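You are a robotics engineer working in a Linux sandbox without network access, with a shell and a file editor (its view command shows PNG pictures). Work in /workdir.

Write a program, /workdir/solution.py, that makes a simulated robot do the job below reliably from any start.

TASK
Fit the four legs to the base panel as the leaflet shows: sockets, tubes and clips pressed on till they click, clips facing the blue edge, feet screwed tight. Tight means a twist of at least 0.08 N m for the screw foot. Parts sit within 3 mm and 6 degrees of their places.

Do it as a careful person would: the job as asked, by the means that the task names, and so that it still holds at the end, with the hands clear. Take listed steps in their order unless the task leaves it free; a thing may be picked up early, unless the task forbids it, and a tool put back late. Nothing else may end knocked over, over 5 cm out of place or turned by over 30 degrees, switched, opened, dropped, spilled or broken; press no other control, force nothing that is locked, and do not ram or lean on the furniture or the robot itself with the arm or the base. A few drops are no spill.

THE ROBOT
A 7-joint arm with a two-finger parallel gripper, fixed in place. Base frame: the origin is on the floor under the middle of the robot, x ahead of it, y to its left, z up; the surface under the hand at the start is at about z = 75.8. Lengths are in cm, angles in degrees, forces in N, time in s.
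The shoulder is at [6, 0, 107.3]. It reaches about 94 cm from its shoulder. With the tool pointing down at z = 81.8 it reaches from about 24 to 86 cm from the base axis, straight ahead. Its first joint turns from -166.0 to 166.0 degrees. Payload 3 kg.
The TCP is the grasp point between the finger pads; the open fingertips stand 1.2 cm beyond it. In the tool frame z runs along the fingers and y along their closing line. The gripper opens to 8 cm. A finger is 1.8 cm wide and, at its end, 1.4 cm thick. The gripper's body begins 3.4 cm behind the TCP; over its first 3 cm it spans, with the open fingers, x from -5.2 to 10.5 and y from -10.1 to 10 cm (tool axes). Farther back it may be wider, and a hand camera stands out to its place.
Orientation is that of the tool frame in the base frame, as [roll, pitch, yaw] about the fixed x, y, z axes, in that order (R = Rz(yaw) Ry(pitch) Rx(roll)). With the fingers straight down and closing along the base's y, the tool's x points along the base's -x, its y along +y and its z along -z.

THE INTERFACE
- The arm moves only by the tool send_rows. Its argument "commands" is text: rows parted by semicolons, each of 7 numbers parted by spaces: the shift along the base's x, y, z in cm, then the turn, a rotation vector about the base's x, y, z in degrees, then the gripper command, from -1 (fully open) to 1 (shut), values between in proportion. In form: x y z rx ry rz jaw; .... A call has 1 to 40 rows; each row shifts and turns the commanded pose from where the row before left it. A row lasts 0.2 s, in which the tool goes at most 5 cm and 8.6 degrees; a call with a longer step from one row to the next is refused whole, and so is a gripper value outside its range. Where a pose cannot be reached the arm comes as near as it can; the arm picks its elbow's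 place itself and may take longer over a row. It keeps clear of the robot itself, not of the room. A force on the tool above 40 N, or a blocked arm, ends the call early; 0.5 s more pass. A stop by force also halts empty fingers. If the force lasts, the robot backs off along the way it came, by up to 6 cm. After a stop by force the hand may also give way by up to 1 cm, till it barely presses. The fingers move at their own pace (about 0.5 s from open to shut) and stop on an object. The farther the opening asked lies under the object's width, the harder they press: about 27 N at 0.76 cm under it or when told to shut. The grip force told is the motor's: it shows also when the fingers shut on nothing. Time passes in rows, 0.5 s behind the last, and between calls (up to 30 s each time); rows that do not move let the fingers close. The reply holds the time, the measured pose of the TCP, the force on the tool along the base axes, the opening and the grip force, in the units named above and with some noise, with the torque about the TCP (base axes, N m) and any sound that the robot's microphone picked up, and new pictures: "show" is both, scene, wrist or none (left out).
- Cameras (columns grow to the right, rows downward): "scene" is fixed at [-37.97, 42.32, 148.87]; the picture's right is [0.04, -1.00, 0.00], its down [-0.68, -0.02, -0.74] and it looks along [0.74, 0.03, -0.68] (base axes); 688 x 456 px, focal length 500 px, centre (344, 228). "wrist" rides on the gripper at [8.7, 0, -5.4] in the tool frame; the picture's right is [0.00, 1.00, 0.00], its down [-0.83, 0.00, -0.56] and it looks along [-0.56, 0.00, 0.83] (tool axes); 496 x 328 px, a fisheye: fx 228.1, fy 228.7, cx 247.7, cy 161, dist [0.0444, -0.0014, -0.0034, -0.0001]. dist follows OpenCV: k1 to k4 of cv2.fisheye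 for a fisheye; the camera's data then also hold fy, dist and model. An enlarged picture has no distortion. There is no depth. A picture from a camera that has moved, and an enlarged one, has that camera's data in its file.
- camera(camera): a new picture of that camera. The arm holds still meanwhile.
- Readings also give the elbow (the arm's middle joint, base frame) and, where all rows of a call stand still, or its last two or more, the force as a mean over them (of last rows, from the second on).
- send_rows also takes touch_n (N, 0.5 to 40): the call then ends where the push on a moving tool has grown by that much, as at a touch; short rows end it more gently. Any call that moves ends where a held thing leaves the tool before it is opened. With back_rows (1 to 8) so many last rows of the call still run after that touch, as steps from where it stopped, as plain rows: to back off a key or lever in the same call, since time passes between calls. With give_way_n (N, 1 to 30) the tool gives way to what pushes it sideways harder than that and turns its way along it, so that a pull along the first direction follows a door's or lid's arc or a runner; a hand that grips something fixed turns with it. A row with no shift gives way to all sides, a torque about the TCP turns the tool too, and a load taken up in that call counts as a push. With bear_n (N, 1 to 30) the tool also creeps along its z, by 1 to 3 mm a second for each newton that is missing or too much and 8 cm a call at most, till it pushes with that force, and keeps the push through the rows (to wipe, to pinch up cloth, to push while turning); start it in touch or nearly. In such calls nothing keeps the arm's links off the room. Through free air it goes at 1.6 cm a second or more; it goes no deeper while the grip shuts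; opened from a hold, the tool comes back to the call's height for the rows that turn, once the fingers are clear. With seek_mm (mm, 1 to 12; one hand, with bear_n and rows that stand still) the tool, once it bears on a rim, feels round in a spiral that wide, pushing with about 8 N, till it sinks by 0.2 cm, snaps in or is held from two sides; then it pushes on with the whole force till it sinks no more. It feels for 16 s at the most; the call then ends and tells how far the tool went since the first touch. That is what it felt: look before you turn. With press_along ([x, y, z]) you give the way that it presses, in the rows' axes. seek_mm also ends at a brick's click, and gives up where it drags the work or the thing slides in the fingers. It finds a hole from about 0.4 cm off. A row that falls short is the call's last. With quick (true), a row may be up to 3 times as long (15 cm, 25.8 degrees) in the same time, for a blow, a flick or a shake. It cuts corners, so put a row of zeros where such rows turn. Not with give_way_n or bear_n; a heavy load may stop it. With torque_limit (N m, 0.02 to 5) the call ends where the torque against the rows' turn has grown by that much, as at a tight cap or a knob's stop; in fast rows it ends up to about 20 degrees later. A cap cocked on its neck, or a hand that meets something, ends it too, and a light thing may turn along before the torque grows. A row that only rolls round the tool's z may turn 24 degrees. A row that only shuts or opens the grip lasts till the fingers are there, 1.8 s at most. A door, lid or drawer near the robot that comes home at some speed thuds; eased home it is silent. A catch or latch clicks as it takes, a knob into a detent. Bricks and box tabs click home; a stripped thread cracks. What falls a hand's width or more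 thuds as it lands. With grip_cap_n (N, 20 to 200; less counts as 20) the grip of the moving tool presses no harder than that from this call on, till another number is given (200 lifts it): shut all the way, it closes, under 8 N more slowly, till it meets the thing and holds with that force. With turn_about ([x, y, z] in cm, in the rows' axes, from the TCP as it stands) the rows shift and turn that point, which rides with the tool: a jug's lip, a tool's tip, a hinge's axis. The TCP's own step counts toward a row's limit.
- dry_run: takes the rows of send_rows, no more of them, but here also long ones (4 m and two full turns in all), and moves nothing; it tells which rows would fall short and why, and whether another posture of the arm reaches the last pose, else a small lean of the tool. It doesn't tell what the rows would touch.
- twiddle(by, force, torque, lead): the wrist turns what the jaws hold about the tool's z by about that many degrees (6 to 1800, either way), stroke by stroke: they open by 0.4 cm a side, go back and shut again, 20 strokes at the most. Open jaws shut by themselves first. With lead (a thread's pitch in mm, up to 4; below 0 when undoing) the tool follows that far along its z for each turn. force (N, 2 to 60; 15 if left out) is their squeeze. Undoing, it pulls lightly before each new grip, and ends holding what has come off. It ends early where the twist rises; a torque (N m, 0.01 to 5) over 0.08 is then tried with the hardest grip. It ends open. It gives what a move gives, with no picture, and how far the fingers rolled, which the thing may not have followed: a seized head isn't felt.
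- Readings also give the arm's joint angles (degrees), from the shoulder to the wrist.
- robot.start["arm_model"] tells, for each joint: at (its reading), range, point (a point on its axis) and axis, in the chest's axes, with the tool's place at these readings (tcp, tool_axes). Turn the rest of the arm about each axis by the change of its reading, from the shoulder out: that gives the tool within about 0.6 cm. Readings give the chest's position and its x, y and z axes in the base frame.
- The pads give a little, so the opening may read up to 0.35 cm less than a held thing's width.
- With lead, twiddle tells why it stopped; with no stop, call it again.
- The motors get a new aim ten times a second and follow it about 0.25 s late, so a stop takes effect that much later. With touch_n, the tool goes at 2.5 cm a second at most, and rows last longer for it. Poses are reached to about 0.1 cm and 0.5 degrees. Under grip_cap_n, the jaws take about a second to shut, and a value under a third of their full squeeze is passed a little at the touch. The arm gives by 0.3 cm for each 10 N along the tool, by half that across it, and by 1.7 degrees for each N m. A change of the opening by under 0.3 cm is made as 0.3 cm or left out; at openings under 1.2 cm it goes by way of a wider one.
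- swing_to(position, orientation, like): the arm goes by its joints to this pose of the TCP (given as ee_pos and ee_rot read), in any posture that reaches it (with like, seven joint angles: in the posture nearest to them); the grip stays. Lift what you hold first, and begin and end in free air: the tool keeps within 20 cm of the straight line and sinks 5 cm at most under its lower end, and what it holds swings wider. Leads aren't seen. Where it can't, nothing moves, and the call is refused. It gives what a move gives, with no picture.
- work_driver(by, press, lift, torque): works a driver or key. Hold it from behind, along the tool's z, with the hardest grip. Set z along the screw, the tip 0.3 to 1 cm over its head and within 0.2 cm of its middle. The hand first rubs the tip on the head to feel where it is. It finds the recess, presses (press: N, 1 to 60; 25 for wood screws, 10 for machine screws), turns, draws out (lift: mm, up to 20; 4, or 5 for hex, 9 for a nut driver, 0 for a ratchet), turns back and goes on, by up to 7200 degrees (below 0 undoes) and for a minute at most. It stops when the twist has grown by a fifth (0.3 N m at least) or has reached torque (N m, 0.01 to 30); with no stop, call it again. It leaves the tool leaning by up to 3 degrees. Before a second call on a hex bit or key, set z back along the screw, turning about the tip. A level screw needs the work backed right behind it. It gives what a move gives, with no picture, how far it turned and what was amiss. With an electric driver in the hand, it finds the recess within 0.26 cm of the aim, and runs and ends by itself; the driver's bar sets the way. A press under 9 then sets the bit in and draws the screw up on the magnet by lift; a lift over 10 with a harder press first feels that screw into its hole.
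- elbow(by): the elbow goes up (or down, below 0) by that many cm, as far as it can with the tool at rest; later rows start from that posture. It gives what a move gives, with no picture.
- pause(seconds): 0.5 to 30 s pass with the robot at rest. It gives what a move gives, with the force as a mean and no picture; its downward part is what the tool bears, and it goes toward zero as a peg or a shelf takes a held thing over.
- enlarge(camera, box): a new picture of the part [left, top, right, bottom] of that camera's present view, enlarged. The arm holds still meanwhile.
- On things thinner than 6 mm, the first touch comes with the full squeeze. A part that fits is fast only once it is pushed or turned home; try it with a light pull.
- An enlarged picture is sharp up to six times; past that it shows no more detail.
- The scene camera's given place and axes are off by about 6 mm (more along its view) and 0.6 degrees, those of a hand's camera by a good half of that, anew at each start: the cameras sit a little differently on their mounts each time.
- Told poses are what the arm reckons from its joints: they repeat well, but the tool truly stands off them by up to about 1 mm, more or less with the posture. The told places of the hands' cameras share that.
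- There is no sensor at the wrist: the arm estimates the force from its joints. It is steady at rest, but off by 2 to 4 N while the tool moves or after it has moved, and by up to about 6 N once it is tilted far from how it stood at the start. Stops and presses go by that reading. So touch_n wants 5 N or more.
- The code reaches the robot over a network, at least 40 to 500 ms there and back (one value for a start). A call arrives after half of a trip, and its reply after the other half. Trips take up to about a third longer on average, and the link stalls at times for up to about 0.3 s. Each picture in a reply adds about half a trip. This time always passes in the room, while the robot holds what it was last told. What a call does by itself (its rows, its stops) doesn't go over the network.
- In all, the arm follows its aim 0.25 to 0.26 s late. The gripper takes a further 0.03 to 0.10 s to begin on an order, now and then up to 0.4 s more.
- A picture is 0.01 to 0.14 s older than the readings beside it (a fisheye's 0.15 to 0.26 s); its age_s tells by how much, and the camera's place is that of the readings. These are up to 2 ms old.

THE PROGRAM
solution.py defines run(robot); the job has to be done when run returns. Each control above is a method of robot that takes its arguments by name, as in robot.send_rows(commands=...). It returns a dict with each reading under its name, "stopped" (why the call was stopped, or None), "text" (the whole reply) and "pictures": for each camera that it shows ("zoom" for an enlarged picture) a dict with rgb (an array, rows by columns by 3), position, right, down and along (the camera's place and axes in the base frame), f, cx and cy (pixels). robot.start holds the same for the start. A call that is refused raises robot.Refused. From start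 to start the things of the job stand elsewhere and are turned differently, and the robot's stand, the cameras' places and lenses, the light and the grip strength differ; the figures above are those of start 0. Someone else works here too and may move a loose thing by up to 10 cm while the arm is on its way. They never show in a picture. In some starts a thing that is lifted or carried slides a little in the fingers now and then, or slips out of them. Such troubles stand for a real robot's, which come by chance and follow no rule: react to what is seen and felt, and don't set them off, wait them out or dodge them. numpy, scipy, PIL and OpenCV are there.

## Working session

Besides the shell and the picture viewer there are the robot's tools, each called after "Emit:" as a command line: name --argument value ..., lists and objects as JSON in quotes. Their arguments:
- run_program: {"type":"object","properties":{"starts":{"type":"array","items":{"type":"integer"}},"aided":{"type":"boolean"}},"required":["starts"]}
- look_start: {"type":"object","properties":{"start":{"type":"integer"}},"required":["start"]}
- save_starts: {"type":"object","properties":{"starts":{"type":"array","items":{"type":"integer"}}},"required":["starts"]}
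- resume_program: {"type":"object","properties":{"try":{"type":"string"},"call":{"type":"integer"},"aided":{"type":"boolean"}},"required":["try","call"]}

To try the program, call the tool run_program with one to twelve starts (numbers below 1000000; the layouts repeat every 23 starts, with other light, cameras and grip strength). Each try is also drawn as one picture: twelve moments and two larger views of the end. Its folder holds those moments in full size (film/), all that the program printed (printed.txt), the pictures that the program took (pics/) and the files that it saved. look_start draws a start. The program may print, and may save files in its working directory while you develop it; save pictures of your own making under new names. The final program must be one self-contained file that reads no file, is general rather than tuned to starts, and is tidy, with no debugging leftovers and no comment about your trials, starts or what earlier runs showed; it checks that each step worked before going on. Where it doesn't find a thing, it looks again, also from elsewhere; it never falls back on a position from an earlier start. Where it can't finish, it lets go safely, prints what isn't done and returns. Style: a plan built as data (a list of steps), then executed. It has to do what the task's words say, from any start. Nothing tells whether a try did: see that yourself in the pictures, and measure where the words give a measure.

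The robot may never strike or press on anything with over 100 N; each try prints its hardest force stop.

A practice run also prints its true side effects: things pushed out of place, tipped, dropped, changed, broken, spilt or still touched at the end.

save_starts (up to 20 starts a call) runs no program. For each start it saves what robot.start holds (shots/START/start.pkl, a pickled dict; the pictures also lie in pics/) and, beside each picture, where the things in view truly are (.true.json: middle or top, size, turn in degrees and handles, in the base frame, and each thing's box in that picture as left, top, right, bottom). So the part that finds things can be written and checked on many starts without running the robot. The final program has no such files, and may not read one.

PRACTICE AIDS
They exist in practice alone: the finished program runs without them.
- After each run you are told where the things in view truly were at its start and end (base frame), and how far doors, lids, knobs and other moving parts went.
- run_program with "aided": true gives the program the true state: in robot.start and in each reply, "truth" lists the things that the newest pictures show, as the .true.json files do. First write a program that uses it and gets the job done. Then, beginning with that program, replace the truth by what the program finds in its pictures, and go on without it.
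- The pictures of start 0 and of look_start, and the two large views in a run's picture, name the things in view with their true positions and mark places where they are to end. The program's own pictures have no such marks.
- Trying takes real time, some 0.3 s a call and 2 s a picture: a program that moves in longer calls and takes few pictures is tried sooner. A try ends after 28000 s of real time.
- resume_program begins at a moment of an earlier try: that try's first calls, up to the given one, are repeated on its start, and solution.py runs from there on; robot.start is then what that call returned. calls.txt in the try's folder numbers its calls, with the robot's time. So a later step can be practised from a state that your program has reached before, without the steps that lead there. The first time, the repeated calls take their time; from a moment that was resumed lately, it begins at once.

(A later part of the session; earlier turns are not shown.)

```bash
cd /workdir; cat src/40_arm.py src/50_motion.py
```

```text
# ---------------------------------------------------------------- the arm as a model

# Balls round the forearm and the wrist: link, place (back, aside and out from the wrist's middle), radius.
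ARM_BALLS = np.array([(4, 0, 0, 0, 6.5), (4, 0, 8, 0, 5.5), (4, 8, 7.5, 0, 5.0), (4, 16, 4, 0, 6.0),
                      (4, 24, 0, 0, 7.0), (4, 32, 0, 0, 7.0), (5, 0, 0, 4.4, 5.8)])


class Chain:
    """Kinematics for many postures at once."""

    def __init__(self, start):
        model = start["arm_model"]
        chest = pose(start["chest position"], np.array(start["chest axes"], float).T)
        self.at = np.array(model["at"], float)
        self.low, self.high = np.array(model["range"], float).T
        self.points = apply(chest, model["point"])
        self.axes = unit(np.array(model["axis"], float) @ chest[:3, :3].T)
        self.tool = chest @ pose(model["tcp"], Rotation.from_matrix(np.array(model["tool_axes"]).T).as_matrix())
        self.shoulder = self.points[1]
        self.crosses = np.array([np.cross(np.eye(3), axis) for axis in self.axes])
        wrist, forearm, across = self.points[5], self.axes[4], self.axes[5]
        outward = unit(np.cross(np.cross(self.axes[6], self.points[6] - wrist), self.axes[6]))
        self.centres = np.array([wrist - back * forearm + side * across + out * outward
                                 for _, back, side, out, _ in ARM_BALLS])

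    def links(self, joints):
        """How each link has moved from the model's posture."""
        angles = np.radians(np.atleast_2d(joints) - self.at)[..., None, None]
        own = np.tile(np.eye(4), angles.shape[:2] + (1, 1))
        own[..., :3, :3] += np.sin(angles) * self.crosses + (1 - np.cos(angles)) * (self.crosses @ self.crosses)
        own[..., :3, 3] = self.points - (own[..., :3, :3] @ self.points[..., None])[..., 0]
        for index in range(1, 7):
            own[:, index] = own[:, index - 1] @ own[:, index]
        return own

    def tool_at(self, joints):
        return self.links(joints)[:, 6] @ self.tool

    def balls_at(self, joints):
        return apply(self.links(joints)[:, ARM_BALLS[:, 0].astype(int)], self.centres[:, None])[:, :, 0]

    def error_and_jacobian(self, joints, targets):
        """Both with turns weighted as shifts of a point 20 cm out."""
        links = self.links(joints)
        tool = links[:, 6] @ self.tool
        axes = (links[..., :3, :3] @ self.axes[..., None])[..., 0]
        points = (links[..., :3, :3] @ self.points[..., None])[..., 0] + links[..., :3, 3]
        jacobian = np.concatenate([np.cross(axes, tool[:, None, :3, 3] - points), 20 * axes], -1)
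        rotation = Rotation.from_matrix(targets[:, :3, :3] @ tool[:, :3, :3].transpose(0, 2, 1))
        error = np.hstack([targets[:, :3, 3] - tool[:, :3, 3], 20 * rotation.as_rotvec()])
        return error, jacobian.transpose(0, 2, 1)

    def strain(self, joints):
        """How awkward a posture is (a twisted arm, joints near their ends), and its slope."""
        twist_weights = np.array([0, 0, 1 / 50, 0, 1 / 110, 0, 0]) ** 2
        over = np.maximum(joints - self.high + 25, 0) - np.maximum(self.low + 25 - joints, 0)
        return ((twist_weights * joints ** 2 + (over / 16) ** 2).sum(-1),
                2 * twist_weights * joints + 2 * over / 16 ** 2)

    def solve(self, targets, seeds, rounds=40, relax=True):
        """Joint angles for tool poses, and whether they are met. `relax` also eases the posture."""
        joints = np.array(np.broadcast_to(seeds, (len(targets), 7)), float)
        low, high = self.low + 5, self.high - 5
        low[3] = 30.0
        for count in range(rounds):
            error, jacobian = self.error_and_jacobian(joints, targets)
            error *= np.minimum(1, 14 / (np.linalg.norm(error, axis=1, keepdims=True) + 1e-9))
            ease = np.zeros_like(joints)
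            if relax and count < rounds - 8:
                ease = -np.clip(4.0 * self.strain(joints)[1], -0.08, 0.08)
            wanted = error - (jacobian @ ease[..., None])[..., 0]
            normal = jacobian @ jacobian.transpose(0, 2, 1) + (4.0 if count < rounds - 12 else 0.3) * np.eye(6)
            step = ease + (jacobian.transpose(0, 2, 1) @ np.linalg.solve(normal, wanted[..., None]))[..., 0]
            joints += np.clip(np.degrees(step), -20, 20)
            joints[:, :6] = np.clip(joints[:, :6], low[:6], high[:6])
            if relax:
                middle = (low[6] + high[6]) / 2
                joints[:, 6] = (joints[:, 6] - middle + 180) % 360 - 180 + middle
        error, _ = self.error_and_jacobian(joints, targets)
        return joints, (np.linalg.norm(error, axis=1) < 0.05) & (joints[:, 6] > low[6]) & (joints[:, 6] < high[6])

    def reach(self, targets):
        """The easiest posture for each tool pose, and its strain (infinite if out of reach)."""
        targets = np.reshape(targets, (-1, 4, 4))
        wrists = targets[:, :3, 3] - 20.7 * targets[:, :3, 2] - self.shoulder
        best, strain = np.zeros((len(targets), 7)), np.full(len(targets), np.inf)
        close = np.linalg.norm(wrists, axis=1) < 81
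        for roll in (0, 70, -70):
            todo = np.nonzero(close & (strain > 1.5))[0]
            if len(todo):
                seeds = np.tile([0.0, 25, 0, 95, roll, 55, 0], (len(todo), 1))
                seeds[:, 0] = np.degrees(np.arctan2(wrists[todo, 1], wrists[todo, 0]))
                rest = self.tool_at(seeds)[:, :3, :3].transpose(0, 2, 1) @ targets[todo, :3, :3]
                seeds[:, 6] = np.degrees(np.arctan2(rest[:, 1, 0] - rest[:, 0, 1], rest[:, 0, 0] + rest[:, 1, 1]))
                joints, met = self.solve(targets[todo], seeds)
                value = np.where(met, self.strain(joints)[0] + (np.maximum(55 - joints[:, 3], 0) / 15) ** 2, np.inf)
                better = value < strain[todo]
                best[todo[better]], strain[todo[better]] = joints[better], value[better]
        return best, strain

    def follow(self, joints, targets):
        """The postures along a series of near tool poses, or None if one is not reached."""
        postures = []
        for target in targets:
            solution, met = self.solve(target[None], joints, rounds=8, relax=False)
            if not met[0] or np.abs(solution[0] - joints).max() > 45:
                return None
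            joints = solution[0]
            postures.append(joints)
        return np.array(postures)


def gap_to(things, points, radii=0.0, enough=3.0):
    """The least gap between points (or balls) and things, counted up to `enough`."""
    radii = np.broadcast_to(radii, points.shape[:-1]).ravel()
    points = points.reshape(-1, 3)
    least = enough
    for thing in things:
        reach = np.linalg.norm(thing.shape.bounds.half) + enough
        near = ((points - thing.middle) ** 2).sum(1) < (reach + radii) ** 2
        if near.any():
            least = min(least, (thing.distance(points[near]) - radii[near]).min())
    return least


class Body:
    """The hand at one opening, with its load, for tests of clearance."""

    skins = {}

    def __init__(self, chain, opening, load=None):
        key = round(opening, 1)
        if key not in self.skins:
            self.skins[key] = np.vstack([solid.skin(0.6) for solid in fingers(key, FINGER)]
                                        + [solid.skin(1.3) for solid in HAND_BODY[:3]]
                                        + [solid.skin(1.8) for solid in HAND_BODY[3:]])
        self.chain, self.load, self.points = chain, load, self.skins[key]
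        if load is not None:
            self.points = np.vstack([self.points, apply(load.pose, load.shape.skin)])

    def hand_gap(self, things, tools, enough=3.0):
        points = apply(np.reshape(tools, (-1, 4, 4)), self.points)
        from_column = np.hypot(*(points - self.chain.shoulder).T[:2]).min() - 13.0
        return min(points[..., 2].min() - TABLE_Z, from_column, gap_to(things, points, enough=enough))

    def arm_gap(self, things, joints, enough=3.0):
        balls, radii = self.chain.balls_at(joints), ARM_BALLS[:, 4]
        return min((balls[..., 2] - radii).min() - TABLE_Z, gap_to(things, balls, radii, enough))

    def gap(self, things, joints, enough=3.0):
        return min(self.arm_gap(things, joints, enough),
                   self.hand_gap(things, self.chain.tool_at(joints), enough))


class Router:
    """Finds ways between postures. If a table is given, the load stays over it."""

    def __init__(self, body, things, table=None):
        self.body, self.chain, self.things, self.table = body, body.chain, things, table
        self.random = np.random.default_rng(0)

    def is_clear(self, ends, gaps, margin):
        """Whether the way between two postures keeps the margin, or gains it from ends that lack it."""
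        tools = self.chain.tool_at(ends)
        length = np.linalg.norm(tools[1, :3, 3] - tools[0, :3, 3]) + 0.25 * np.abs(ends[1] - ends[0]).max()
        count = int(length / (0.5 + margin)) + 2
        for share in sorted(np.arange(1, count) / count, key=lambda value: abs(value - 0.5)):
            joints = ends[0] + share * (ends[1] - ends[0])
            gained = gaps * 0.8 - 0.1 + 0.04 * margin ** 2 * length * np.array([share, 1 - share])
            if self.table and self.table.distance(apply(self.chain.tool_at(joints)[0], self.body.load.middle)) > 0:
                return False
            if self.body.gap(self.things, joints) < min(margin, *gained):
                return False
        return True

    def stops(self, ends, samples):
        """Postures around both ends of a way and its middle: higher up, farther in or out, and at random."""
        seeds = np.vstack([ends, ends.mean(0)])
        tools = self.chain.tool_at(seeds)
        inward = unit((self.chain.shoulder - tools[:, :3, 3]) * [1, 1, 0])
        steps = ((5, 0), (11, 0), (5, 7), (12, 10), (20, 3), (26, 16), (5, -7), (14, -12))
        targets = [moved(tools, up * Z + back * inward) for up, back in steps]
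        for size in np.geomspace(1.5, 14, samples):
            step = size * self.random.normal([0, 0, 0.7, 0, 0, 0], [0.7, 0.7, 0.5, 0.025, 0.025, 0.025])
            targets.append(moved(tools @ twist(step * [0, 0, 0, 1, 1, 1]), step[:3]))
        joints, met = self.chain.solve(np.vstack(targets), np.tile(seeds, (len(targets), 1)), 16, relax=False)
        return joints[met]

    def route(self, start, goal, margin, samples):
        """Postures that lead from the start to the goal, or None."""
        postures = np.array([start, goal])
        gaps = np.array([self.body.gap(self.things, joints) for joints in postures])
        if self.is_clear(postures, gaps, margin):
            return postures
        stops = self.stops(postures, samples)
        room = np.array([self.body.gap(self.things, joints) for joints in stops])
        postures, gaps = np.vstack([postures, stops[room > margin]]), np.append(gaps, room[room > margin])
        places = self.chain.tool_at(postures)[:, :3, 3]
        lengths = np.linalg.norm(places - places[:, None], axis=-1)
        lengths += 0.25 * np.abs(postures - postures[:, None]).max(-1)
        lengths += 4 + lengths ** 2 * samples / 1000
        lengths[0, 1] = lengths[1, 0] = np.inf
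        passed = set()
        for _ in range(80 + 4 * samples):
            before = dijkstra(lengths, indices=1, return_predecessors=True)[1]
            if before[0] < 0:
                break
            way = [0]
            while way[-1] != 1:
                way.append(before[way[-1]])
            for first, second in zip(way, way[1:]):
                if (first, second) not in passed and not self.is_clear(
                        postures[[first, second]], gaps[[first, second]], margin):
                    lengths[first, second] = lengths[second, first] = np.inf
                    break
                passed.add((first, second))
            else:
                return postures[way]
        return None
# ---------------------------------------------------------------- the arm itself

LONGEST_SWING = np.array([40, 40, 60, 60, 70, 70, 170])

# Ever narrower routes: the gap to keep, the number of random stops to try, and the share of a full swing.
ROUTE_TIERS = ((2.0, 0, 1.0), (1.6, 30, 0.6), (0.8, 80, 0.3))


class Arm:
    """Drives the robot and keeps its last readings."""

    def __init__(self, robot):
        self.robot, self.chain = robot, Chain(robot.start)
        self.mount = np.eye(4)
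        self.jaw = -1.0
        self.load, self.load_width = None, 0.0
        self.table = None
        self.sounds = []
        self.note(robot.start)

    def note(self, reply):
        self.reply = reply
        self.pose = pose(reply["ee_pos"], Rotation.from_euler("xyz", reply["ee_rot"], degrees=True).as_matrix())
        self.joints = np.array(reply["joint angles"], float)
        self.opening = float(reply["gripper_width"])
        self.force = np.array(reply.get("mean force", reply["force"]), float)
        self.sounds += [row for row in reply["text"].splitlines() if row.startswith("heard")]
        return reply

    def call(self, name, **arguments):
        try:
            self.note(getattr(self.robot, name)(**arguments))
        except self.robot.Refused as refusal:
            raise Refusal(f"{name} was refused: {refusal}") from refusal
        if self.load and self.opening < 0.4 * self.load_width:
            self.load = None
            raise Trouble("the part slipped out of the fingers")
        return self.reply

    def body(self):
        return Body(self.chain, self.opening if self.load else 4 * (1 - self.jaw), self.load)

    def rows(self, steps, **options):
        """Sends rows of shifts and turns; tells whether they ran to their end."""
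        rows = [" ".join(f"{value:.4f}" for value in (*step, self.jaw)) for step in steps]
        for first in range(0, len(rows), 40):
            reply = self.call("send_rows", commands="; ".join(rows[first:first + 40]), **options)
            if reply["stopped"] or "leant" in reply["text"]:
                return False
        return True

    def rest(self, count=2):
        return self.rows([np.zeros(6)] * count)

    def glide(self, target, pace=2.0, rest=1, **options):
        """Moves in a straight line, by at most `pace` cm a row."""
        offset, rotation = difference(self.pose, target)
        count = max(1, math.ceil(max(np.linalg.norm(offset) / pace, np.linalg.norm(rotation) / 6)))
        return self.rows([np.append(offset, rotation) / count] * count + [np.zeros(6)] * rest, **options)

    def mind_contact(self):
        """Gives way if a move through free air has run into something."""
        if self.reply["stopped"] or np.linalg.norm(self.force) > 12:
            self.rows([np.append(0.03 * self.force, np.zeros(3))] * 2 + [np.zeros(6)])
            raise Trouble("the hand ran into something")

    def settle_at(self, target, within=0.06):
        """Glides to a pose and takes out what is left of the error."""
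        for _ in range(3):
            upright = self.glide(target, pace=1.5, rest=2)
            self.mind_contact()
            if not upright:
                raise Trouble("the arm cannot hold the tool that way")
            offset, rotation = difference(self.pose, target)
            if np.linalg.norm(offset) < within and np.linalg.norm(rotation) < within * 10:
                return
        if np.linalg.norm(offset) > 0.4:
            raise Trouble("the arm fell short")

    def feel_along(self, target, pace=0.5):
        """Glides to a pose unless something is in the way; tells whether it got there."""
        before = self.force
        way = unit(target[:3, 3] - self.pose[:3, 3])
        for _ in range(5):
            if self.glide(target, pace, rest=2, touch_n=9):
                return (before - self.force) @ way < 9
            self.rest(3)
            if (before - self.force) @ way > 6:
                break
        return False

    def has_clicked(self):
        return any("snap" in sound or "click" in sound for sound in self.sounds)

    def press(self, lowest, unloaded, hardest):
        """Pushes down step by step, at most to the height `lowest`; eases off and tells whether it clicked."""
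        while not self.has_clicked() and self.force[2] - unloaded < hardest and self.pose[2, 3] > lowest:
            if not self.rows([[0, 0, -0.15, 0, 0, 0], np.zeros(6), np.zeros(6)]):
                break
        self.rows([[0, 0, 0.03 * max(self.force[2] - unloaded - 2, 0), 0, 0, 0], np.zeros(6), np.zeros(6)])
        return self.has_clicked()

    def seek(self):
        """Feels round for the opening under a part that bears on a rim."""
        self.rows([np.zeros(6)] * 2, bear_n=8, seek_mm=4, press_along=[0, 0, -1])

    def open_to(self, width):
        self.jaw = float(np.clip(1 - width / 4, -1, 1))
        self.rest(1)

    def close_on(self, width):
        self.open_to(0)
        self.load_width = width
        if not -0.6 < self.opening - width < 0.3:
            raise Trouble("the fingers did not close on the part")

    def release(self, width):
        """Opens by little steps at first, so that the fingers do not jerk what they held."""
        for gap in (0.25, 0.6):
            self.open_to(min(self.load_width + gap, width))
        self.open_to(width)

    def swing(self, joints):
        """Goes to a posture by the joints, or else in rows along the same way."""
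        target = self.chain.tool_at(joints)[0]
        try:
            self.call("swing_to", position=target[:3, 3].tolist(), orientation=roll_pitch_yaw(target),
                      like=[float(angle) for angle in joints])
        except Refusal:
            count = int(np.abs(joints - self.joints).max() / 1.2) + 2
            tools = self.chain.tool_at(np.linspace(self.joints, joints, count))
            self.rows([np.append(*difference(*ends)) for ends in zip(tools, tools[1:])] + [np.zeros(6)])
            if np.abs(joints - self.joints).max() > 30:
                raise
        self.mind_contact()

    def travel(self, goal, things):
        """Swings to a posture; tells whether there was a clear way."""
        router = Router(self.body(), things, self.load and self.table)
        for margin, samples, stride in ROUTE_TIERS:
            postures = router.route(self.joints, goal, margin, samples)
            if postures is not None:
                for first, second in zip(postures, postures[1:]):
                    count = math.ceil((np.abs(second - first) / LONGEST_SWING).max() / stride - 0.01)
                    for joints in np.linspace(first, second, count + 1)[1:]:
                        self.swing(joints)
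                return True
        return False

    def come_to(self, joints, tools, things):
        """Travels to the last of some tool poses that lead away from a posture."""
        postures = self.chain.follow(joints, tools)
        if postures is None or not self.travel(postures[-1], things):
            raise Trouble("there is no clear way for the arm")
        self.settle_at(tools[-1], 0.15)

    def picture(self, point, radius):
        """An enlarged picture from the hand camera of a ball about a point."""
        local = apply(inverse(self.pose @ CAMERA), point)
        distance, aside = np.linalg.norm(local), math.hypot(local[0], local[1])
        lens = self.robot.start["pictures"]["wrist"]
        off_axis = math.atan2(aside, local[2])
        middle = lens["f"] * off_axis * (1 + 0.04 * off_axis ** 2) * local[:2] / max(aside, 1e-6)
        half = max(lens["f"] * 0.95 * math.atan(radius / distance), 36)
        rows, columns = np.shape(lens["rgb"])[:2]
        column, row = np.clip(middle + [lens["cx"], lens["cy"]], 30, [columns - 30, rows - 30])
        box = [max(column - half, 0), max(row - half, 0), min(column + half, columns), min(row + half, rows)]
        reply = self.robot.enlarge(camera="wrist", box=[int(value) for value in box])
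        return View(reply["pictures"]["zoom"], self.mount, self.pose, self.opening)

    def look(self, point, radius, eyes, things, turned=None):
        """A picture from the best of the places `eyes`, a list of (place, cost); None if none will do."""
        if not eyes:
            return None
        tools, costs = [], []
        for eye, cost in eyes:
            for roll in range(0, 360, 30):
                camera = frame(eye, point - eye, heading(roll + 90) + 0.01 * Z) @ turn(X, -10)
                tool = camera @ inverse(CAMERA)
                tools.append(tool)
                off = 0 if turned is None else angle_between(heading(roll), heading(turned))
                costs.append(cost + (angle_between(tool[:3, 2], -Z) / 60) ** 2 + (off / 25) ** 2)
        joints, strain = self.chain.reach(tools)
        costs = np.array(costs) + strain + np.abs(joints - self.joints) @ [0.4, 0.4, 1, 0.4, 1, 0.5, 0.6] / 100
        body = self.body()
        free = (index for index in np.argsort(costs)[:np.isfinite(costs).sum()][:200]
                if body.gap(things, joints[index]) >= 2.2)
        for index in itertools.islice(free, 5):
            if self.travel(joints[index], things):
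                self.rest(1)
                return self.picture(point, radius)
        return None


def eyes_over(point, distance, slants=(0, 15, 30, 45), ideal=0, headings=range(0, 360, 30)):
    """Camera places around a point, the dearer the more their slant differs from the ideal."""
    return [(point + distance * (math.cos(math.radians(slant)) * Z + math.sin(math.radians(slant)) * heading(way)),
             (abs(slant - ideal) / 15) ** 1.5)
            for slant in slants for way in (headings if slant else [0])]
```

```bash
cd /workdir; cat src/60_plan.py
```

```text
# ---------------------------------------------------------------- planning grips

DOWN = pose(rotation=np.diag([-1.0, 1.0, -1.0]))
APPROACH, LIFT = 6.0, 3.5
ARM_MARGIN = 0.8
TOO_DEAR = 16.0


@dataclass(eq=False)
class Grip:
    """The tool's pose in a part's frame. Grips of one `kind` differ by a symmetry of the part."""
    pose: np.ndarray
    width: float
    cost: float = 0.0
    kind: tuple = None
    for_fitting: bool = True


def grip_at(height, way, tilt, back=0.0, aside=0.0):
    """The hand comes from the heading `way`, tilted from the part's axis with its camera on top."""
    return shift(z=height) @ turn(Z, way) @ shift(back, aside) @ turn(Y, tilt) @ DOWN


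def both_ways(tilts):
    return sorted({sign * tilt for tilt in tilts for sign in (1, -1)})


def socket_grips():
    for way, tilt, back in itertools.product(range(0, 360, 15), (-30, -15, 0, 15, 25, 35, 45), (0, 0.6)):
        on_ribs = (0, 0.5, 5, 6, 5, 0.5)[way % 90 // 15]
        cost = on_ribs + (tilt / 30) ** 2 + 5 * back + 0.3 * (tilt < 0)
        yield Grip(grip_at(3.25, way, tilt, back), 4.1, cost, (way % 90, tilt, back))


def tube_grips():
    tilts = both_ways((0, 20, 35, 45, 55, 65, 78, 90, 102, 115, 125, 135))
    for height, way, tilt, back in itertools.product(
            (0.6, 1.3, 2.5, 4.0, 5.5, 7.0, 8.2, 9.2, 10.2, 10.9), range(0, 360, 10), tilts, (0, 0.6)):
        cost = ((abs(tilt) - 60) / 45) ** 2 + 0.15 * abs(height - 9) + 2 * back + 0.6 * (tilt < 0)
        fitting = not back and (4 <= height < 10.5 and 40 < tilt < 110 or 9 < height < 10.5 and -80 < tilt < 40)
        yield Grip(grip_at(height, way, tilt, back * np.sign(tilt)), 3.1, cost + 2 * (abs(height - 5.75) > 5),
                   (height, tilt, back), fitting)


def clip_grips():
    """Across the ring, from plate to gap, and across the plate; the clip may be either way up."""
    flip = shift(z=CLIP_HEIGHT) @ turn(X, 180)
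    for tilt in (-30, 0, 20, 35, 42, 50, 60, 70):
        cost, height = ((tilt - 50) / 40) ** 2, 1.8 if tilt < 55 else 1.5
        choices = [(way, back, 0, 4.08, abs((way + 90) % 180 - 90) / 20 + back)
                   for way in (160, 170, 180, 190, 200, 340, 0, 20) for back in (0, 0.5, 0.9)]
        choices += [(way, back, aside, 4.77, 0.5 + back)
                    for way, aside in ((90, 0.615), (270, -0.615)) for back in (0.3, 0.7, 1.0, 1.4)]
        choices += [(180, 2.8, 0, 4.6, 4.0), (0, -2.8, 0, 4.6, 4.0)]
        for way, back, aside, width, extra in choices:
            for side in (np.eye(4), flip):
                yield Grip(side @ grip_at(height, way, tilt, back, aside), width, cost + extra,
                           (way, tilt, back), tilt >= 35 and 80 < way < 280)


def foot_grips():
    for way, tilt, back in itertools.product(range(0, 360, 10), both_ways((0, 15, 25, 35, 45, 55, 67, 80)), (0, 0.6)):
        cost = min((tilt / 20) ** 2, 3 + abs(tilt) / 40) + 5 * back + 0.3 * (tilt < 0)
        yield Grip(grip_at(4.7, way, tilt, back), 5.3, cost, (tilt, back), not back)


GRIPS = {SOCKET: list(socket_grips()), TUBE: list(tube_grips()), CLIP: list(clip_grips()), FOOT: list(foot_grips())}


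@dataclass(eq=False)
class Plan:
    """How a part is taken or let go: the tool's path from outside, and the posture at its end."""
    cost: float
    part: Thing
    grip: Grip
    joints: np.ndarray
    opening: float
    path: list

    @property
    def tool(self):
        return self.path[-1]


def between(start, end, spacing=1.5):
    """Poses along a straight shift."""
    offset = end[:3, 3] - start[:3, 3]
    return [moved(start, share * offset) for share in np.linspace(0, 1, int(np.linalg.norm(offset) / spacing) + 2)]


class Planner:
    def __init__(self, chain):
        self.chain = chain
        self.tried = []

    def judge(self, part, grip, joints, things, rise):
        """Cost and opening for going in open and out with the part, or the other way round."""
        tool = part.pose @ grip.pose
        backs, ups = between(tool, tool @ shift(z=-APPROACH)), between(tool, moved(tool, rise * Z))
        shut = Body(self.chain, grip.width + 0.5)
        if gap_to([part], apply(tool, shut.points)) < 0.1 or shut.hand_gap(things, tool, 0.2) < 0.15:
            return None
        gap = min(shut.hand_gap(things, ups, 1.5), shut.arm_gap(things, joints) - ARM_MARGIN)
        if gap < 0.15:
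            return None
        verdicts = []
        for play in (2.0, 1.2, 0.7):
            opening = min(grip.width + play, 8)
            least = min(gap, Body(self.chain, opening).hand_gap(things, backs, 1.5))
            verdicts.append((0.6 / play ** 2 + 0.6 / least - 0.55 if least > 0.15 else np.inf, opening))
            if least >= gap:
                break
        for line in (backs, ups) if min(verdicts)[0] < np.inf else ():
            postures = self.chain.follow(joints, [line[len(line) // 2], line[-1]])
            if postures is None or shut.arm_gap(things, postures) < ARM_MARGIN:
                return None
        return min(verdicts) if min(verdicts)[0] < np.inf else None

    def plans(self, parts, grips, things, rise=LIFT, costs=0.0, skip=lambda part, grip: False, limit=TOO_DEAR):
        """Ways to take, or to set down, one of the parts with one of the grips; the best come first."""
        if not parts or not grips:
            return
        tools = (np.array([part.pose for part in parts])[:, None] @ np.array([grip.pose for grip in grips]))
        costs = (np.reshape(costs, (-1, 1)) + [grip.cost for grip in grips] + (6 * tools[..., 2, 1]) ** 2).ravel()
        tools = tools.reshape(-1, 4, 4)
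        for tool in self.tried:
            costs += 4 * (np.linalg.norm((tools - tool)[:, :3] * [3, 3, 3, 1], axis=(1, 2)) < 2)
        corners = np.array([[x, y, -3.4] for x in (-2, 2) for y in (-10, 10)]
                           + [[-5, 0, -4.3], [11, 0, -4.5], [0, 2.5, 1.2], [0, -2.5, 1.2]])
        lowest = (tools[:, 2, :3] @ corners.T).min(1) + tools[:, 2, 3]
        usable = np.nonzero((lowest > TABLE_Z) & (tools[:, 2, 2] < 0.25) & (costs < limit))[0]
        order, waiting = usable[np.argsort(costs[usable], kind="stable")], []

        def pair(index):
            return parts[index // len(grips)], grips[index % len(grips)]

        while len(order) or waiting:
            if len(order) and (not waiting or costs[order[0]] < waiting[0][0]):
                batch, order = [index for index in order[:150] if not skip(*pair(index))], order[150:]
                for index, joints, strain in zip(batch, *self.chain.reach(tools[batch])):
                    if (cost := costs[index] + min(strain, 4 + strain / 4)) < limit:
                        heapq.heappush(waiting, (cost, index, joints, None))
                continue
            cost, index, joints, opening = heapq.heappop(waiting)
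            part, grip = pair(index)
            if skip(part, grip):
                continue
            if opening is not None:
                yield Plan(cost, part, grip, joints, opening, [tools[index] @ shift(z=-APPROACH), tools[index]])
            elif verdict := self.judge(part, grip, joints, [thing for thing in things if thing is not part], rise):
                if cost + verdict[0] < limit:
                    heapq.heappush(waiting, (cost + verdict[0], index, joints, verdict[1]))

    def shoves(self, tube, grips, things):
        """Ways to roll a lying tube off its neighbour between the fingertips and then to grip it."""
        others = [thing for thing in things if thing is not tube]
        across = unit(np.cross(tube.pose[:3, 2], Z))
        rolled = [replace(tube, pose=moved(tube.pose, way * across)) for way in (1.3, -1.3, 2.1, -2.1)]
        rolled = [part for part in rolled if gap_to(others, apply(part.pose, TUBE.skin)) > 0.5]
        for plan in self.plans(rolled, grips, others, costs=4.0):
            body = Body(self.chain, plan.opening)
            shallow = moved(plan.tool, (tube.middle[2] + 0.55 - apply(plan.tool, body.points)[:, 2].min()) * Z)
            start = moved(shallow, tube.middle - plan.part.middle)
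            path = [start @ shift(z=1.5 - APPROACH), start, shallow, plan.tool]
            swept = [tool for ends in zip(path, path[1:]) for tool in between(*ends, 0.7)]
            if body.hand_gap(others, swept) > 0.15 and self.chain.follow(plan.joints, path[::-1]) is not None:
                yield replace(plan, part=tube, path=path)

    def picks(self, part, grips, things, skip=lambda part, grip: False):
        """Ways to take a part, with a shove only if there is none without."""
        plain = False
        for plan in self.plans([part], grips, things, skip=skip):
            plain = True
            yield plan
        if not plain and part.shape is TUBE and abs(part.pose[2, 2]) < 0.1:
            level = [grip for grip in grips if abs((part.pose @ grip.pose)[2, 1]) < 0.1]
            yield from (plan for plan in self.shoves(part, level, things) if not skip(part, plan.grip))

    @staticmethod
    def priced(search, grips, most):
        """The grips of the kinds that a search comes up with, each at the cost of its best plan."""
        best = {}
        for plan in search(lambda part, grip: grip.kind in best):
            best[plan.grip.kind] = plan
            if len(best) >= most:
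                break
        return [replace(grip, cost=best[grip.kind].cost) for grip in grips if grip.kind in best], best

    def fitting_grips(self, goal, things, rise):
        """The grips with which a part can be brought to its seat."""
        grips = [grip for grip in GRIPS[goal.shape] if grip.for_fitting]
        return self.priced(lambda skip: self.plans([goal], grips, things, rise, skip=skip), grips, 50)[0]

    def staging(self, part, finals, stages, costs, things):
        """The best way to set a part down where one of the final grips can take it: (pick, stage)."""
        grips = [replace(grip, cost=grip.cost / 3) for grip in GRIPS[part.shape]]
        firsts, picks = self.priced(lambda skip: self.picks(part, grips, things, skip), grips, 25)
        others = [thing for thing in things if thing is not part]
        tried, options = set(), []
        for regrip in self.plans(stages if firsts else [], finals, others, costs=costs,
                                 skip=lambda stage, grip: stage in tried):
            tried.add(regrip.part)
            if place := next(self.plans([regrip.part], firsts, others, limit=2 * TOO_DEAR), None):
                options.append((regrip.cost + place.cost, picks[place.grip.kind], regrip.part))
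            if len(options) >= 6 or len(tried) >= 60:
                break
        return min(options, key=lambda option: option[0])[1:] if options else None
```

```bash
cd /workdir; cat src/70_job.py
```

```text
# ---------------------------------------------------------------- the job

@dataclass(frozen=True)
class Seat:
    """Where a kind of part ends: heights are those of its base."""
    home: float     # over the panel's top
    rise: float     # over home, where it is clear of its host
    entered: float  # over home, where it has found its way in
    host: Shape


SEATS = {SOCKET: Seat(-1.05, 2.2, 0.8, HOLES), TUBE: Seat(0.55, 3.5, 0.85, SOCKET),
         CLIP: Seat(2.9, 10.3, 0.85, TUBE), FOOT: Seat(9.3, 3.8, 1.4, TUBE)}
SPINS = {SOCKET: range(0, 360, 90), TUBE: range(0, 360, 10), CLIP: [0], FOOT: range(0, 360, 10)}
FRAMING = {SOCKET: 5.5, TUBE: 8.0, CLIP: 5.5, FOOT: 5.5}
FIRMLY_HELD, LOOSELY_HELD = (0.3, 0.08, 0.3, 0.8, 1.2, 1.5), (0.5, 0.1, 0.5, 1.5, 5.0, 5.0)
BORE_CONTRAST = 0.27
LEANING = 0.27
TIGHT = 0.15
THREAD_PITCH, THREAD_LENGTH = 3.0, 0.9   # mm; cm

# Views in the panel's frame: x, y, distance, radius, slant, and heading of the camera.
PANEL_VIEWS = [(-3, 0, 34, 22, 0, 0), (-5, 10, 25, 14, 0, 120), (-5, -10, 25, 14, 0, 240), (0, 0, 32, 22, 25, 180)]
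WIDE_SURVEY = [(-10, y) for y in (-46, -23, 0, 23, 46)] + [(16, y) for y in (44, 22, 0, -22, -44)]
CLOSE_SURVEY = [(x, side * y) for x, side in ((-14, 1), (4, -1), (22, 1)) for y in range(-54, 55, 18)]
UNKNOWN = Shape("unknown", [Solid((20, -45, -2), (55, 50, 32)), Solid((-21, -65, -2), (35, 65, 11))])


def bore_contrast(tube, z, view, others):
    """How much darker the middle of a tube's end is than its rim; None if the view does not tell."""
    points = apply(tube.pose, [[radius * heading(way) + z * Z for way in range(0, 360, 10)]
                               for radius in (0.7, 0.9, 1.22, 1.33)])
    seen = (view.shows(points) & ~hidden(points.reshape(-1, 3), view.eye, others).reshape(4, -1)).all(0)
    if seen.mean() < 0.6 or angle_between(view.eye - points[0, 0], tube.pose[:3, 2] * (1 if z else -1)) > 66:
        return None
    light = sample(view.log_rgb.mean(-1), view.project(points))[:, seen]
    return float(np.percentile(light[2:].mean(0) - light[:2].mean(0), 70))


def turned_over(tube_pose):
    return tube_pose @ shift(z=TUBE_LENGTH) @ turn(Y, 180)


def aligned(goal, part):
    """Of the poses that are as good as the goal, the one nearest to a part's present pose."""
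    if part.shape is CLIP and part.pose[:3, 2] @ goal[:3, 2] < 0:
        return goal @ shift(z=CLIP_HEIGHT) @ turn(X, 180)
    relative = inverse(goal) @ part.pose
    spin = bearing([relative[0, 0] + relative[1, 1], relative[1, 0] - relative[0, 1]])
    return goal @ turn(Z, {SOCKET: 90 * round(spin / 90), CLIP: 0}.get(part.shape, spin))


class Job:
    def __init__(self, robot):
        self.arm = Arm(robot)
        self.planner = Planner(self.arm.chain)
        self.bench, self.panel_views = None, []
        self.legs = [{} for _ in LEG_PLACES]
        self.last_place = None

    # ------------------------------------------------------------ looking

    def find_panel(self):
        arm = self.arm
        panel, score = guess_panel(View(arm.robot.camera(camera="scene")["pictures"]["scene"]))
        views = []
        for x, y, distance, radius, slant, way in PANEL_VIEWS if score > 0.6 else ():
            point = apply(panel, (x, y, 0))
            view = arm.look(point, radius, eyes_over(point, distance, (0, 12, 25), slant),
                            [Thing(UNKNOWN, panel), Thing(WALLS, panel)], bearing(panel[:3, 0]) + way)
            if view and not views:
                panel, holes = match_holes(view, panel)
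                view = view if holes >= 8 else None
            views += [view] if view else []
        if len(views) >= 3:
            mount, panel, residual, used = calibrate(views, panel)
            if used >= 3 and residual < 1.2:
                arm.mount, arm.table = mount, Thing(OVER_TABLE, panel)
                self.bench, self.panel_views = Bench(panel), views
                return
        arm.swing(arm.joints + [30, -10, 0, 0, 0, 0, 0])
        raise Trouble("the panel is not to be seen")

    def sweep(self, places, distance, things):
        points = [apply(self.bench.panel.pose, (x, y, 0)) for x, y in places]
        views = [self.arm.look(point, distance * 2 / 3, eyes_over(point, distance), things) for point in points]
        return [view for view in views if view]

    def survey(self):
        bench = self.bench
        things = bench.things + [Thing(UNKNOWN, bench.panel.pose)]
        views = self.panel_views + self.sweep(WIDE_SURVEY, 36, things)
        self.arm.mount, panel, _, _ = calibrate(views, bench.panel.pose)
        self.bench = bench = Bench(panel)
        bench.take_stock(views)
        if any(bench.missing(shape) for shape in COUNTS) or not bench.all_of(LEAFLET):
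            bench.take_stock(views + self.sweep(CLOSE_SURVEY, 28, things))
        if not bench.all_of(LEAFLET):
            bench.things.append(Thing(Shape("unknown", UNKNOWN.solids[:1]), panel, fitted=True))

    def look_around(self, point):
        """Brings the surroundings of a point up to date, and searches on while something is missing."""
        bench, point = self.bench, np.append(point[:2], PANEL_Z)
        sides = bearing(point - self.arm.chain.shoulder) + np.array([[110, 140, 80], [-110, -140, -80]])
        views = [self.arm.look(point, 19, eyes_over(point, 30, (0, 15, 30), 15, ways), bench.things) for ways in sides]
        views = [view for view in views if view]
        bench.take_stock(views)
        if any(bench.missing(shape) for shape in SEATS):
            bench.take_stock(views + self.sweep(WIDE_SURVEY, 36, bench.things))

    def find_mouth(self, tube):
        """Looks at a tube's ends and turns its frame so that the open one is on top."""
        others = self.bench.besides(tube)
        contrasts, used = {0.0: [], TUBE_LENGTH: []}, []
        ends = sorted(contrasts, key=lambda z: np.linalg.norm(apply(tube.pose, z * Z) - self.arm.chain.shoulder))
        self.last_place = tube.middle
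        for slant, z in itertools.product((50, 35), ends):
            point, outward = apply(tube.pose, z * Z), tube.pose[:3, 2] * (1 if z else -1)
            face = apply(tube.pose, rim(1.3, z)[:, :3]) + 0.4 * outward
            eyes = [(eye, cost + (angle_between(eye - point, outward) / 35) ** 2) for distance in (17, 24)
                    for eye, cost in eyes_over(point, distance, (0, 20, 35, 50, 65), slant, range(0, 360, 15))
                    if angle_between(eye - point, outward) < 62 and hidden(face, eye, others).mean() < 0.2
                    and all(angle_between(eye - point, earlier - point) > 15 for earlier in used)]
            view = self.arm.look(point, 7, eyes, self.bench.things)
            if view is None:
                continue
            used.append(view.eye)
            self.see_again(tube, view)
            contrast = bore_contrast(tube, z, view, others)
            contrasts[z] += [] if contrast is None else [contrast]
            if max(contrasts[z], default=0) > BORE_CONTRAST + 0.08 or sum(map(len, contrasts.values())) >= 3:
                break
        if not any(contrasts.values()):
            raise Trouble("the tube's ends are not to be seen")
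        if max(contrasts[0.0], default=BORE_CONTRAST) > max(contrasts[TUBE_LENGTH], default=BORE_CONTRAST):
            tube.pose = turned_over(tube.pose)
        tube.ends_known = True

    def see_again(self, part, view):
        """Refines a part's pose from a close view."""
        others = self.bench.besides(part)
        again = fit(part, [view], others, (0.5, 0.5, 0.05, 0.4, 0.4, 8), spreads=(0.4, 0.2, 0.1, 0.05))
        if again.score < CONVINCING or np.linalg.norm(again.middle - part.middle) > 1.2:
            raise Trouble(f"the {part.shape.name} is not where it was")
        part.pose = again.pose

    def see_load(self, view):
        """Measures how the held part sits in the hand, where it may have slid."""
        arm = self.arm

        def fitted(slide, freedom):
            guess = replace(arm.load, pose=arm.pose @ slide @ arm.load.pose)
            return fit(guess, [view], (), freedom, arm.pose, (0.4, 0.25, 0.15, 0.08, 0.04))

        best = fitted(np.eye(4), FIRMLY_HELD)
        slides = [(0, 0, 0)] + [slide for size in (1, -1, 2, -2) if best.score < 0.72
                                for slide in size * np.diag([0.6, 0.6, 10])]
        slid = max((fitted(shift(x, 0, z) @ turn(Y, angle), LOOSELY_HELD) for x, z, angle in slides),
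                   key=lambda thing: thing.score)
        best = slid if slid.score > best.score + 0.05 else best
        if best.score < 0.3:
            raise Trouble("the part is not to be made out in the hand")
        arm.load.pose = inverse(arm.pose) @ best.pose
        return best

    # ------------------------------------------------------------ taking and setting down

    def take(self, plan):
        """Grips a part after a last look at it."""
        arm, part = self.arm, plan.part
        self.last_place = part.middle
        self.planner.tried.append(plan.tool)
        arm.open_to(plan.opening)
        arm.come_to(plan.joints, between(plan.tool, plan.path[0], 3), self.bench.things)
        planned = part.pose
        self.see_again(part, arm.picture(part.middle, FRAMING[part.shape]))
        path = part.pose @ inverse(planned) @ np.array(plan.path)
        arm.settle_at(path[0], 0.1)
        for tool in path[1:]:
            if not arm.feel_along(tool, 0.5 if len(path) == 2 else 0.3):
                raise Trouble("something is in the fingers' way")
        arm.settle_at(path[-1], 0.1)
        arm.close_on(plan.grip.width)
        arm.load = replace(part, pose=inverse(plan.grip.pose))
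        self.bench.things.remove(part)

    def lift(self, height):
        if not self.arm.glide(moved(self.arm.pose, height * Z), pace=0.8):
            raise Trouble(f"the part did not come up: {self.arm.reply['stopped']}")

    def carry_over(self, goals, rise, costs=0.0):
        """Brings the held part over one of the goals; gives the plan for setting it down."""
        arm = self.arm
        grip = Grip(inverse(arm.load.pose), arm.load_width)
        for plan in itertools.islice(self.planner.plans(goals, [grip], self.bench.things, rise, costs), 6):
            above = arm.chain.follow(plan.joints, between(plan.tool, moved(plan.tool, rise * Z), 4))
            if above is not None and arm.travel(above[-1], self.bench.things):
                self.planner.tried.append(plan.tool)
                arm.settle_at(moved(plan.tool, rise * Z), 0.15)
                return plan
        raise Trouble("there is no way to set the part down")

    def let_go(self, opening):
        """Opens the fingers; gives the part, now on the bench again."""
        arm = self.arm
        part, arm.load = replace(arm.load, pose=arm.pose @ arm.load.pose), None
        self.bench.things.append(part)
        self.last_place = part.middle
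        arm.release(opening)
        return part

    def withdraw(self):
        """Takes the open hand back along its axis, or upward if that way is barred."""
        arm, start = self.arm, self.arm.pose
        if not arm.glide(start @ shift(z=-APPROACH), pace=1.0):
            arm.glide(start, pace=1.0)
            self.lift(2 * APPROACH)

    def set_down(self, stages, costs=0.0):
        arm = self.arm
        spins = SPINS[arm.load.shape]
        goals = [replace(stage, pose=stage.pose @ turn(Z, spin)) for stage in stages for spin in spins]
        plan = self.carry_over(goals, LIFT, np.repeat(np.broadcast_to(costs, len(stages)), len(spins)))
        held = self.see_load(arm.picture(apply(arm.pose, arm.load.middle), 6.5))
        tool = aligned(plan.part.pose, held) @ inverse(arm.load.pose)
        arm.settle_at(moved(tool, 1.0 * Z), 0.15)
        arm.feel_along(tool, 0.25)
        self.let_go(plan.opening)
        self.withdraw()

    def stages(self, part, spare_panel=False):
        """Free places to rest a part on, in all its ways of resting, with their costs."""
        bench = self.bench
        others = [thing for thing in bench.besides(part) if thing.shape is not WALLS]
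        table = Grid(bench.panel.pose, (-13, 26), (-56, 57), 2).points(TABLE_Z + 1).reshape(-1, 3)
        room = np.minimum.reduce([thing.distance(table) for thing in others])
        reach = np.linalg.norm((table - self.arm.chain.shoulder)[:, :2], axis=1)
        dear = 0.4 * np.maximum(11 - room, 0) + ((reach - 60) / 12) ** 2 + np.linalg.norm(table - part.middle, axis=1) / 60
        spots = [] if spare_panel else [(apply(bench.panel.pose, (x, 0, 0)), 0.0) for x in (4, -4)]
        for index in np.argsort(dear):
            if len(spots) < 7 and room[index] > 4 and all(np.linalg.norm(table[index] - spot) > 8 for spot, _ in spots):
                spots.append((table[index] - Z, dear[index]))
        stages, costs = [], []
        for (spot, cost), (poses, oddness) in itertools.product(spots, rests(part.shape)):
            if part.shape is TUBE and poses[0, 2, 2] > 0.5:
                continue
            for way in range(0, 360, 20) if len(poses) > 1 else [0]:
                stage = replace(part, pose=moved(turn(Z, way) @ poses[0], spot))
                points = apply(stage.pose, part.shape.skin)
                if gap_to(others, points[points[:, 2] > spot[2] + 0.9], enough=1) > 0.8:
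                    stages.append(stage)
                    costs.append(cost + 40 * oddness + 2 * (abs(stage.pose[2, 2] - part.pose[2, 2]) > 0.3))
        return stages, np.array(costs)

    def is_pinned(self, part, things):
        """Whether lifting a part would upset another."""
        loose = [thing for thing in things if thing is not part and thing.shape in SEATS and not thing.fitted]
        points = apply(part.pose, part.shape.skin)
        return gap_to(loose, np.array([points + height * Z for height in (1, 2, 3)])) < min(gap_to(loose, points), 0.2) - 0.1

    def move(self, pick, stage):
        self.take(pick)
        self.lift(LIFT)
        self.set_down([stage])

    def way_aside(self, part, point):
        """How to move a part well away from a point: (pick, stage), or None."""
        stages, costs = self.stages(part, spare_panel=True)
        near = np.array([np.linalg.norm(stage.middle - point) < 16 for stage in stages])
        return self.planner.staging(part, GRIPS[part.shape], stages, costs + 20 * near, self.bench.things)

    def prepare(self, part, finals):
        """Makes a part easier to take: sets it down elsewhere, or moves a neighbour out of the way."""
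        things = self.bench.things
        way = not self.is_pinned(part, things) and self.planner.staging(part, finals, *self.stages(part), things)
        for other in sorted(self.loose(*SEATS), key=lambda other: np.linalg.norm(other.middle - part.middle))[1:4]:
            rest = self.bench.besides(other)
            if not way and np.linalg.norm(other.middle - part.middle) < 18 and not self.is_pinned(part, rest) and next(
                    self.planner.picks(part, GRIPS[part.shape], rest), None):
                way = self.way_aside(other, part.middle)
        if way:
            self.move(*way)
        return bool(way)

    def loose(self, *shapes):
        return [thing for thing in self.bench.things if thing.shape in shapes and not thing.fitted]

    def lying_on(self, goal):
        """The loose parts that are in the way of a part going to its goal."""
        rise = SEATS[goal.shape].rise
        column = np.array([apply(goal.pose, goal.shape.skin) + height * Z for height in (0, rise / 2, rise)])
        return [part for part in self.loose(*SEATS) if gap_to([part], column) < 1.2]

    def fetch(self, goal, rise):
        """Takes a part in a grip with which it can be brought to a goal."""
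        bench, shape = self.bench, goal.shape
        if not self.loose(shape):
            bench.take_stock(self.sweep(CLOSE_SURVEY, 28, bench.things))
        for _ in range(8):
            in_the_way = self.lying_on(goal)
            strays = [part for part in in_the_way if part.shape is not shape or part is not in_the_way[0]]
            if strays and (way := self.way_aside(strays[0], goal.middle)):
                self.move(*way)
                continue
            finals = self.planner.fitting_grips(goal, [thing for thing in bench.things if thing not in in_the_way], rise)
            parts = [part for part in in_the_way if part.shape is shape] or sorted(self.loose(shape), key=lambda part: (
                part.failures, shape is TUBE and not part.ends_known, np.linalg.norm(part.middle - goal.middle)))
            if not parts:
                raise Trouble(f"no {shape.name} is to be seen")
            plans = []
            for part in parts:
                if shape is TUBE and not part.ends_known and not plans:
                    self.find_mouth(part)
                if (shape is not TUBE or part.ends_known) and not self.is_pinned(part, bench.things):
                    plans += itertools.islice(self.planner.picks(part, finals, bench.things), 1)
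            if plans:
                plan = min(plans, key=lambda plan: plan.cost + 3 * plan.part.failures)
                plan.part.failures += 1
                self.take(plan)
                return self.lift(max(LIFT, rise * (plan.part in in_the_way)))
            if not any(self.prepare(part, finals) for part in parts):
                break
        raise Trouble(f"no {shape.name} can be gripped")

    # ------------------------------------------------------------ fitting

    def seat_of(self, shape, leg):
        return Thing(shape, self.bench.panel.pose @ pose(LEG_PLACES[leg] + SEATS[shape].home * Z))

    def aim(self, goal, host):
        """Looks at the held part and at its host; gives the tool's pose for home."""
        arm, target = self.arm, goal.pose
        middle = apply(arm.pose, arm.load.middle)
        view = arm.picture(middle if goal.shape is TUBE else middle - 1.2 * Z, FRAMING[goal.shape])
        held = self.see_load(view)
        if goal.shape is TUBE and held.failures < 3 and (bore_contrast(held, TUBE_LENGTH, view, []) or 1) < BORE_CONTRAST:
            arm.load.pose = turned_over(arm.load.pose)
            raise Trouble("the tube's mouth is not on top")
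        mouth = apply(host.pose, host.shape.middle + host.shape.bounds.half[2] * Z)
        if view.shows(mouth):
            seen = fit(host, [view], [held], (0.12, 0.12, 0.02, 0.2, 0.2, 0.3), pose(mouth), (0.2, 0.1, 0.05))
            if seen.score > 0.3:
                target = moved(target, (apply(seen.pose @ inverse(host.pose), mouth) - mouth) * [1, 1, 0])
        return aligned(target, held) @ inverse(arm.load.pose)

    def insert(self, goal, host):
        """Lowers the held part into its seat and, but for a foot, presses it till it clicks."""
        arm, seat = self.arm, SEATS[goal.shape]
        for count in range(3):
            home = self.aim(goal, host)
            arm.settle_at(moved(home, (seat.rise - 0.6) * Z))
            arm.sounds.clear()
            unloaded = arm.force[2]
            arm.feel_along(moved(home, (seat.entered - 0.4) * Z), 0.3)
            if count and arm.pose[2, 3] - home[2, 3] > seat.entered:
                arm.seek()
                arm.feel_along(moved(arm.pose, (home[2, 3] + seat.entered - 0.4 - arm.pose[2, 3]) * Z), 0.3)
            if arm.pose[2, 3] - home[2, 3] < seat.entered and (
                    goal.shape is FOOT or arm.press(home[2, 3] - 0.7, unloaded, 30)):
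                return
            self.lift(home[2, 3] + seat.rise - arm.pose[2, 3])
        raise Trouble(f"the {goal.shape.name} does not go home")

    def confirm(self, part):
        """Gives a seated part as it is seen, if need be from elsewhere; None if it is not there."""
        view = self.arm.picture(part.middle, FRAMING[part.shape])
        for turned in (0, 120, 240):
            if turned:
                eyes = eyes_over(part.middle, 22, (15, 30, 45), 30, bearing(view.eye - part.middle) + np.arange(60, 181, 30))
                view = self.arm.look(part.middle, FRAMING[part.shape], eyes, self.bench.things) or view
            seen = fit(part, [view], self.bench.besides(part), (0.2, 0.2, 0.1, 1.5, 1.5, 8))
            turned_by = np.linalg.norm(difference(part.pose, aligned(seen.pose, part))[1])
            if seen.score > CONVINCING and np.linalg.norm(seen.middle - part.middle) < 0.45 and turned_by < 4.5:
                return seen
        return None

    def straighten(self, part, seen):
        """If a seated part is seen to lean, takes hold of it and presses it down once more."""
        arm, top = self.arm, part.shape.middle + part.shape.bounds.half[2] * Z
        if np.linalg.norm((apply(seen.pose, top) - apply(part.pose, top))[:2]) < LEANING:
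            return
        grips = [grip for grip in GRIPS[part.shape] if grip.for_fitting]
        if plan := next(self.planner.plans([part], grips, self.bench.things), None):
            arm.open_to(plan.opening)
            arm.come_to(plan.joints, between(plan.tool, plan.path[0], 3), self.bench.things)
            if arm.feel_along(plan.tool):
                arm.close_on(plan.grip.width)
                arm.sounds.clear()
                arm.press(plan.tool[2, 3] - 0.5, arm.force[2], 22)
                arm.release(plan.opening)
            self.withdraw()

    def give_up(self, part, leg):
        """Counts a part as loose again."""
        part.fitted = False
        del self.legs[leg][part.shape]
        raise Trouble(f"the {part.shape.name} is not in its seat")

    def fit_part(self, shape, leg):
        goal, seat, parts = self.seat_of(shape, leg), SEATS[shape], self.legs[leg]
        if shape not in parts:
            self.fetch(goal, seat.rise)
            plan = self.carry_over([replace(goal, pose=goal.pose @ turn(Z, spin)) for spin in SPINS[shape]], seat.rise)
            self.insert(goal, parts.get(seat.host) or Thing(HOLES, self.bench.panel.pose @ pose(LEG_PLACES[leg])))
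            part = parts[shape] = self.let_go(plan.opening)
            part.pose, part.fitted = aligned(goal.pose, part), True
            if shape is FOOT:
                part.pose = moved(part.pose, THREAD_LENGTH * Z)
            self.withdraw()
        seen = self.confirm(parts[shape]) or self.give_up(parts[shape], leg)
        if shape is TUBE:
            self.straighten(parts[shape], seen)

    def screw_tight(self, leg):
        if FOOT not in self.legs[leg]:
            self.fit_part(FOOT, leg)
        arm, foot, goal = self.arm, self.legs[leg][FOOT], self.seat_of(FOOT, leg)
        upright = [grip for grip in GRIPS[FOOT] if grip.kind == (0, 0)]
        plans = list(itertools.islice(self.planner.plans([foot], upright, self.bench.things), 12))
        if not plans:
            raise Trouble("the foot is out of reach")
        plan = min(plans, key=lambda plan: plan.cost + abs(plan.joints[6] - arm.joints[6]) / 90 + (plan.joints[6] / 90) ** 2)
        arm.open_to(7.0)
        arm.come_to(plan.joints, between(plan.tool, plan.path[0], 3), self.bench.things)
        seen = self.confirm(foot) or self.give_up(foot, leg)
        tool = moved(plan.tool, seen.middle - foot.middle)
        arm.come_to(plan.joints, between(tool, tool @ shift(z=-APPROACH), 3), self.bench.things)
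        if not arm.feel_along(tool):
            raise Trouble("something is in the fingers' way")
        arm.settle_at(tool)
        tight = any("rose to the torque" in arm.call("twiddle", by=720, force=15, torque=TIGHT, lead=THREAD_PITCH)["text"]
                    for _ in range(4))
        foot.pose = moved(foot.pose, max(arm.pose[2, 3] - tool[2, 3], goal.middle[2] - foot.middle[2]) * Z)
        arm.open_to(7.0)
        self.withdraw()
        seen = self.confirm(foot)
        if not (tight and seen and seen.middle[2] - goal.middle[2] < 0.25):
            raise Trouble("the foot did not come down tight")
        self.straighten(foot, seen)

    # ------------------------------------------------------------ after trouble

    def free_hand(self):
        arm = self.arm
        if arm.load:
            self.lift(2.0)
            self.set_down(*self.stages(replace(arm.load, pose=arm.pose @ arm.load.pose)))
        elif self.last_place is not None:
            if arm.opening < 0.5:
                self.last_place = arm.pose[:3, 3]
            if arm.body().gap(self.bench.things, arm.joints) < 1.5:
                arm.open_to(max(arm.opening + 1.0, 4 * (1 - arm.jaw)))
                self.withdraw()
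        arm.open_to(8)

    def recover(self):
        """Frees the hand and looks at the place where it last worked."""
        self.free_hand()
        if self.last_place is not None:
            self.look_around(self.last_place)

    def park(self):
        point = apply(self.bench.panel.pose, (-3, 0, 0))
        self.arm.open_to(8)
        if not self.arm.look(point, 26, eyes_over(point, 42), self.bench.things):
            self.lift(2 * APPROACH)

    def stand_down(self):
        """Leaves the work undone, with nothing in the hand."""
        arm = self.arm
        with suppress(Trouble):
            self.free_hand()
        with suppress(Trouble):
            if arm.load:
                arm.feel_along(moved(arm.pose, (TABLE_Z - arm.pose[2, 3]) * Z))
                self.let_go(arm.opening + 1.5)
                self.withdraw()
            if self.bench:
                self.park()


# ---------------------------------------------------------------- the plan

@dataclass(frozen=True)
class Step:
    name: str
    action: Callable
    arguments: tuple = ()
    tries: int = 5


LEG_NAMES = ("rear left", "rear right", "front left", "front right")
FRONT_LEGS = (2, 3)


def build_plan():
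    steps = [Step("find the panel", Job.find_panel), Step("survey the table", Job.survey)]
    for shape, legs in ((SOCKET, range(4)), (TUBE, range(4)), (CLIP, FRONT_LEGS)):
        steps += [Step(f"press on the {LEG_NAMES[leg]} {shape.name}", Job.fit_part, (shape, leg)) for leg in legs]
    for leg in range(4):
        steps += [Step(f"put in the {LEG_NAMES[leg]} foot", Job.fit_part, (FOOT, leg)),
                  Step(f"screw the {LEG_NAMES[leg]} foot tight", Job.screw_tight, (leg,))]
    return steps + [Step("take the hand away", Job.park)]


def carry_out(job, step):
    job.planner.tried.clear()
    for count in range(step.tries):
        try:
            if count:
                job.recover()
            step.action(job, *step.arguments)
            return True
        except Trouble as trouble:
            print(f"{step.name}: {trouble}")
    return False


def run(robot):
    job, steps = Job(robot), build_plan()
    for index, step in enumerate(steps):
        if not carry_out(job, step):
            job.stand_down()
            print("Not done:", "; ".join(step.name for step in steps[index:]))
            return
    print("All four legs are fitted.")
```

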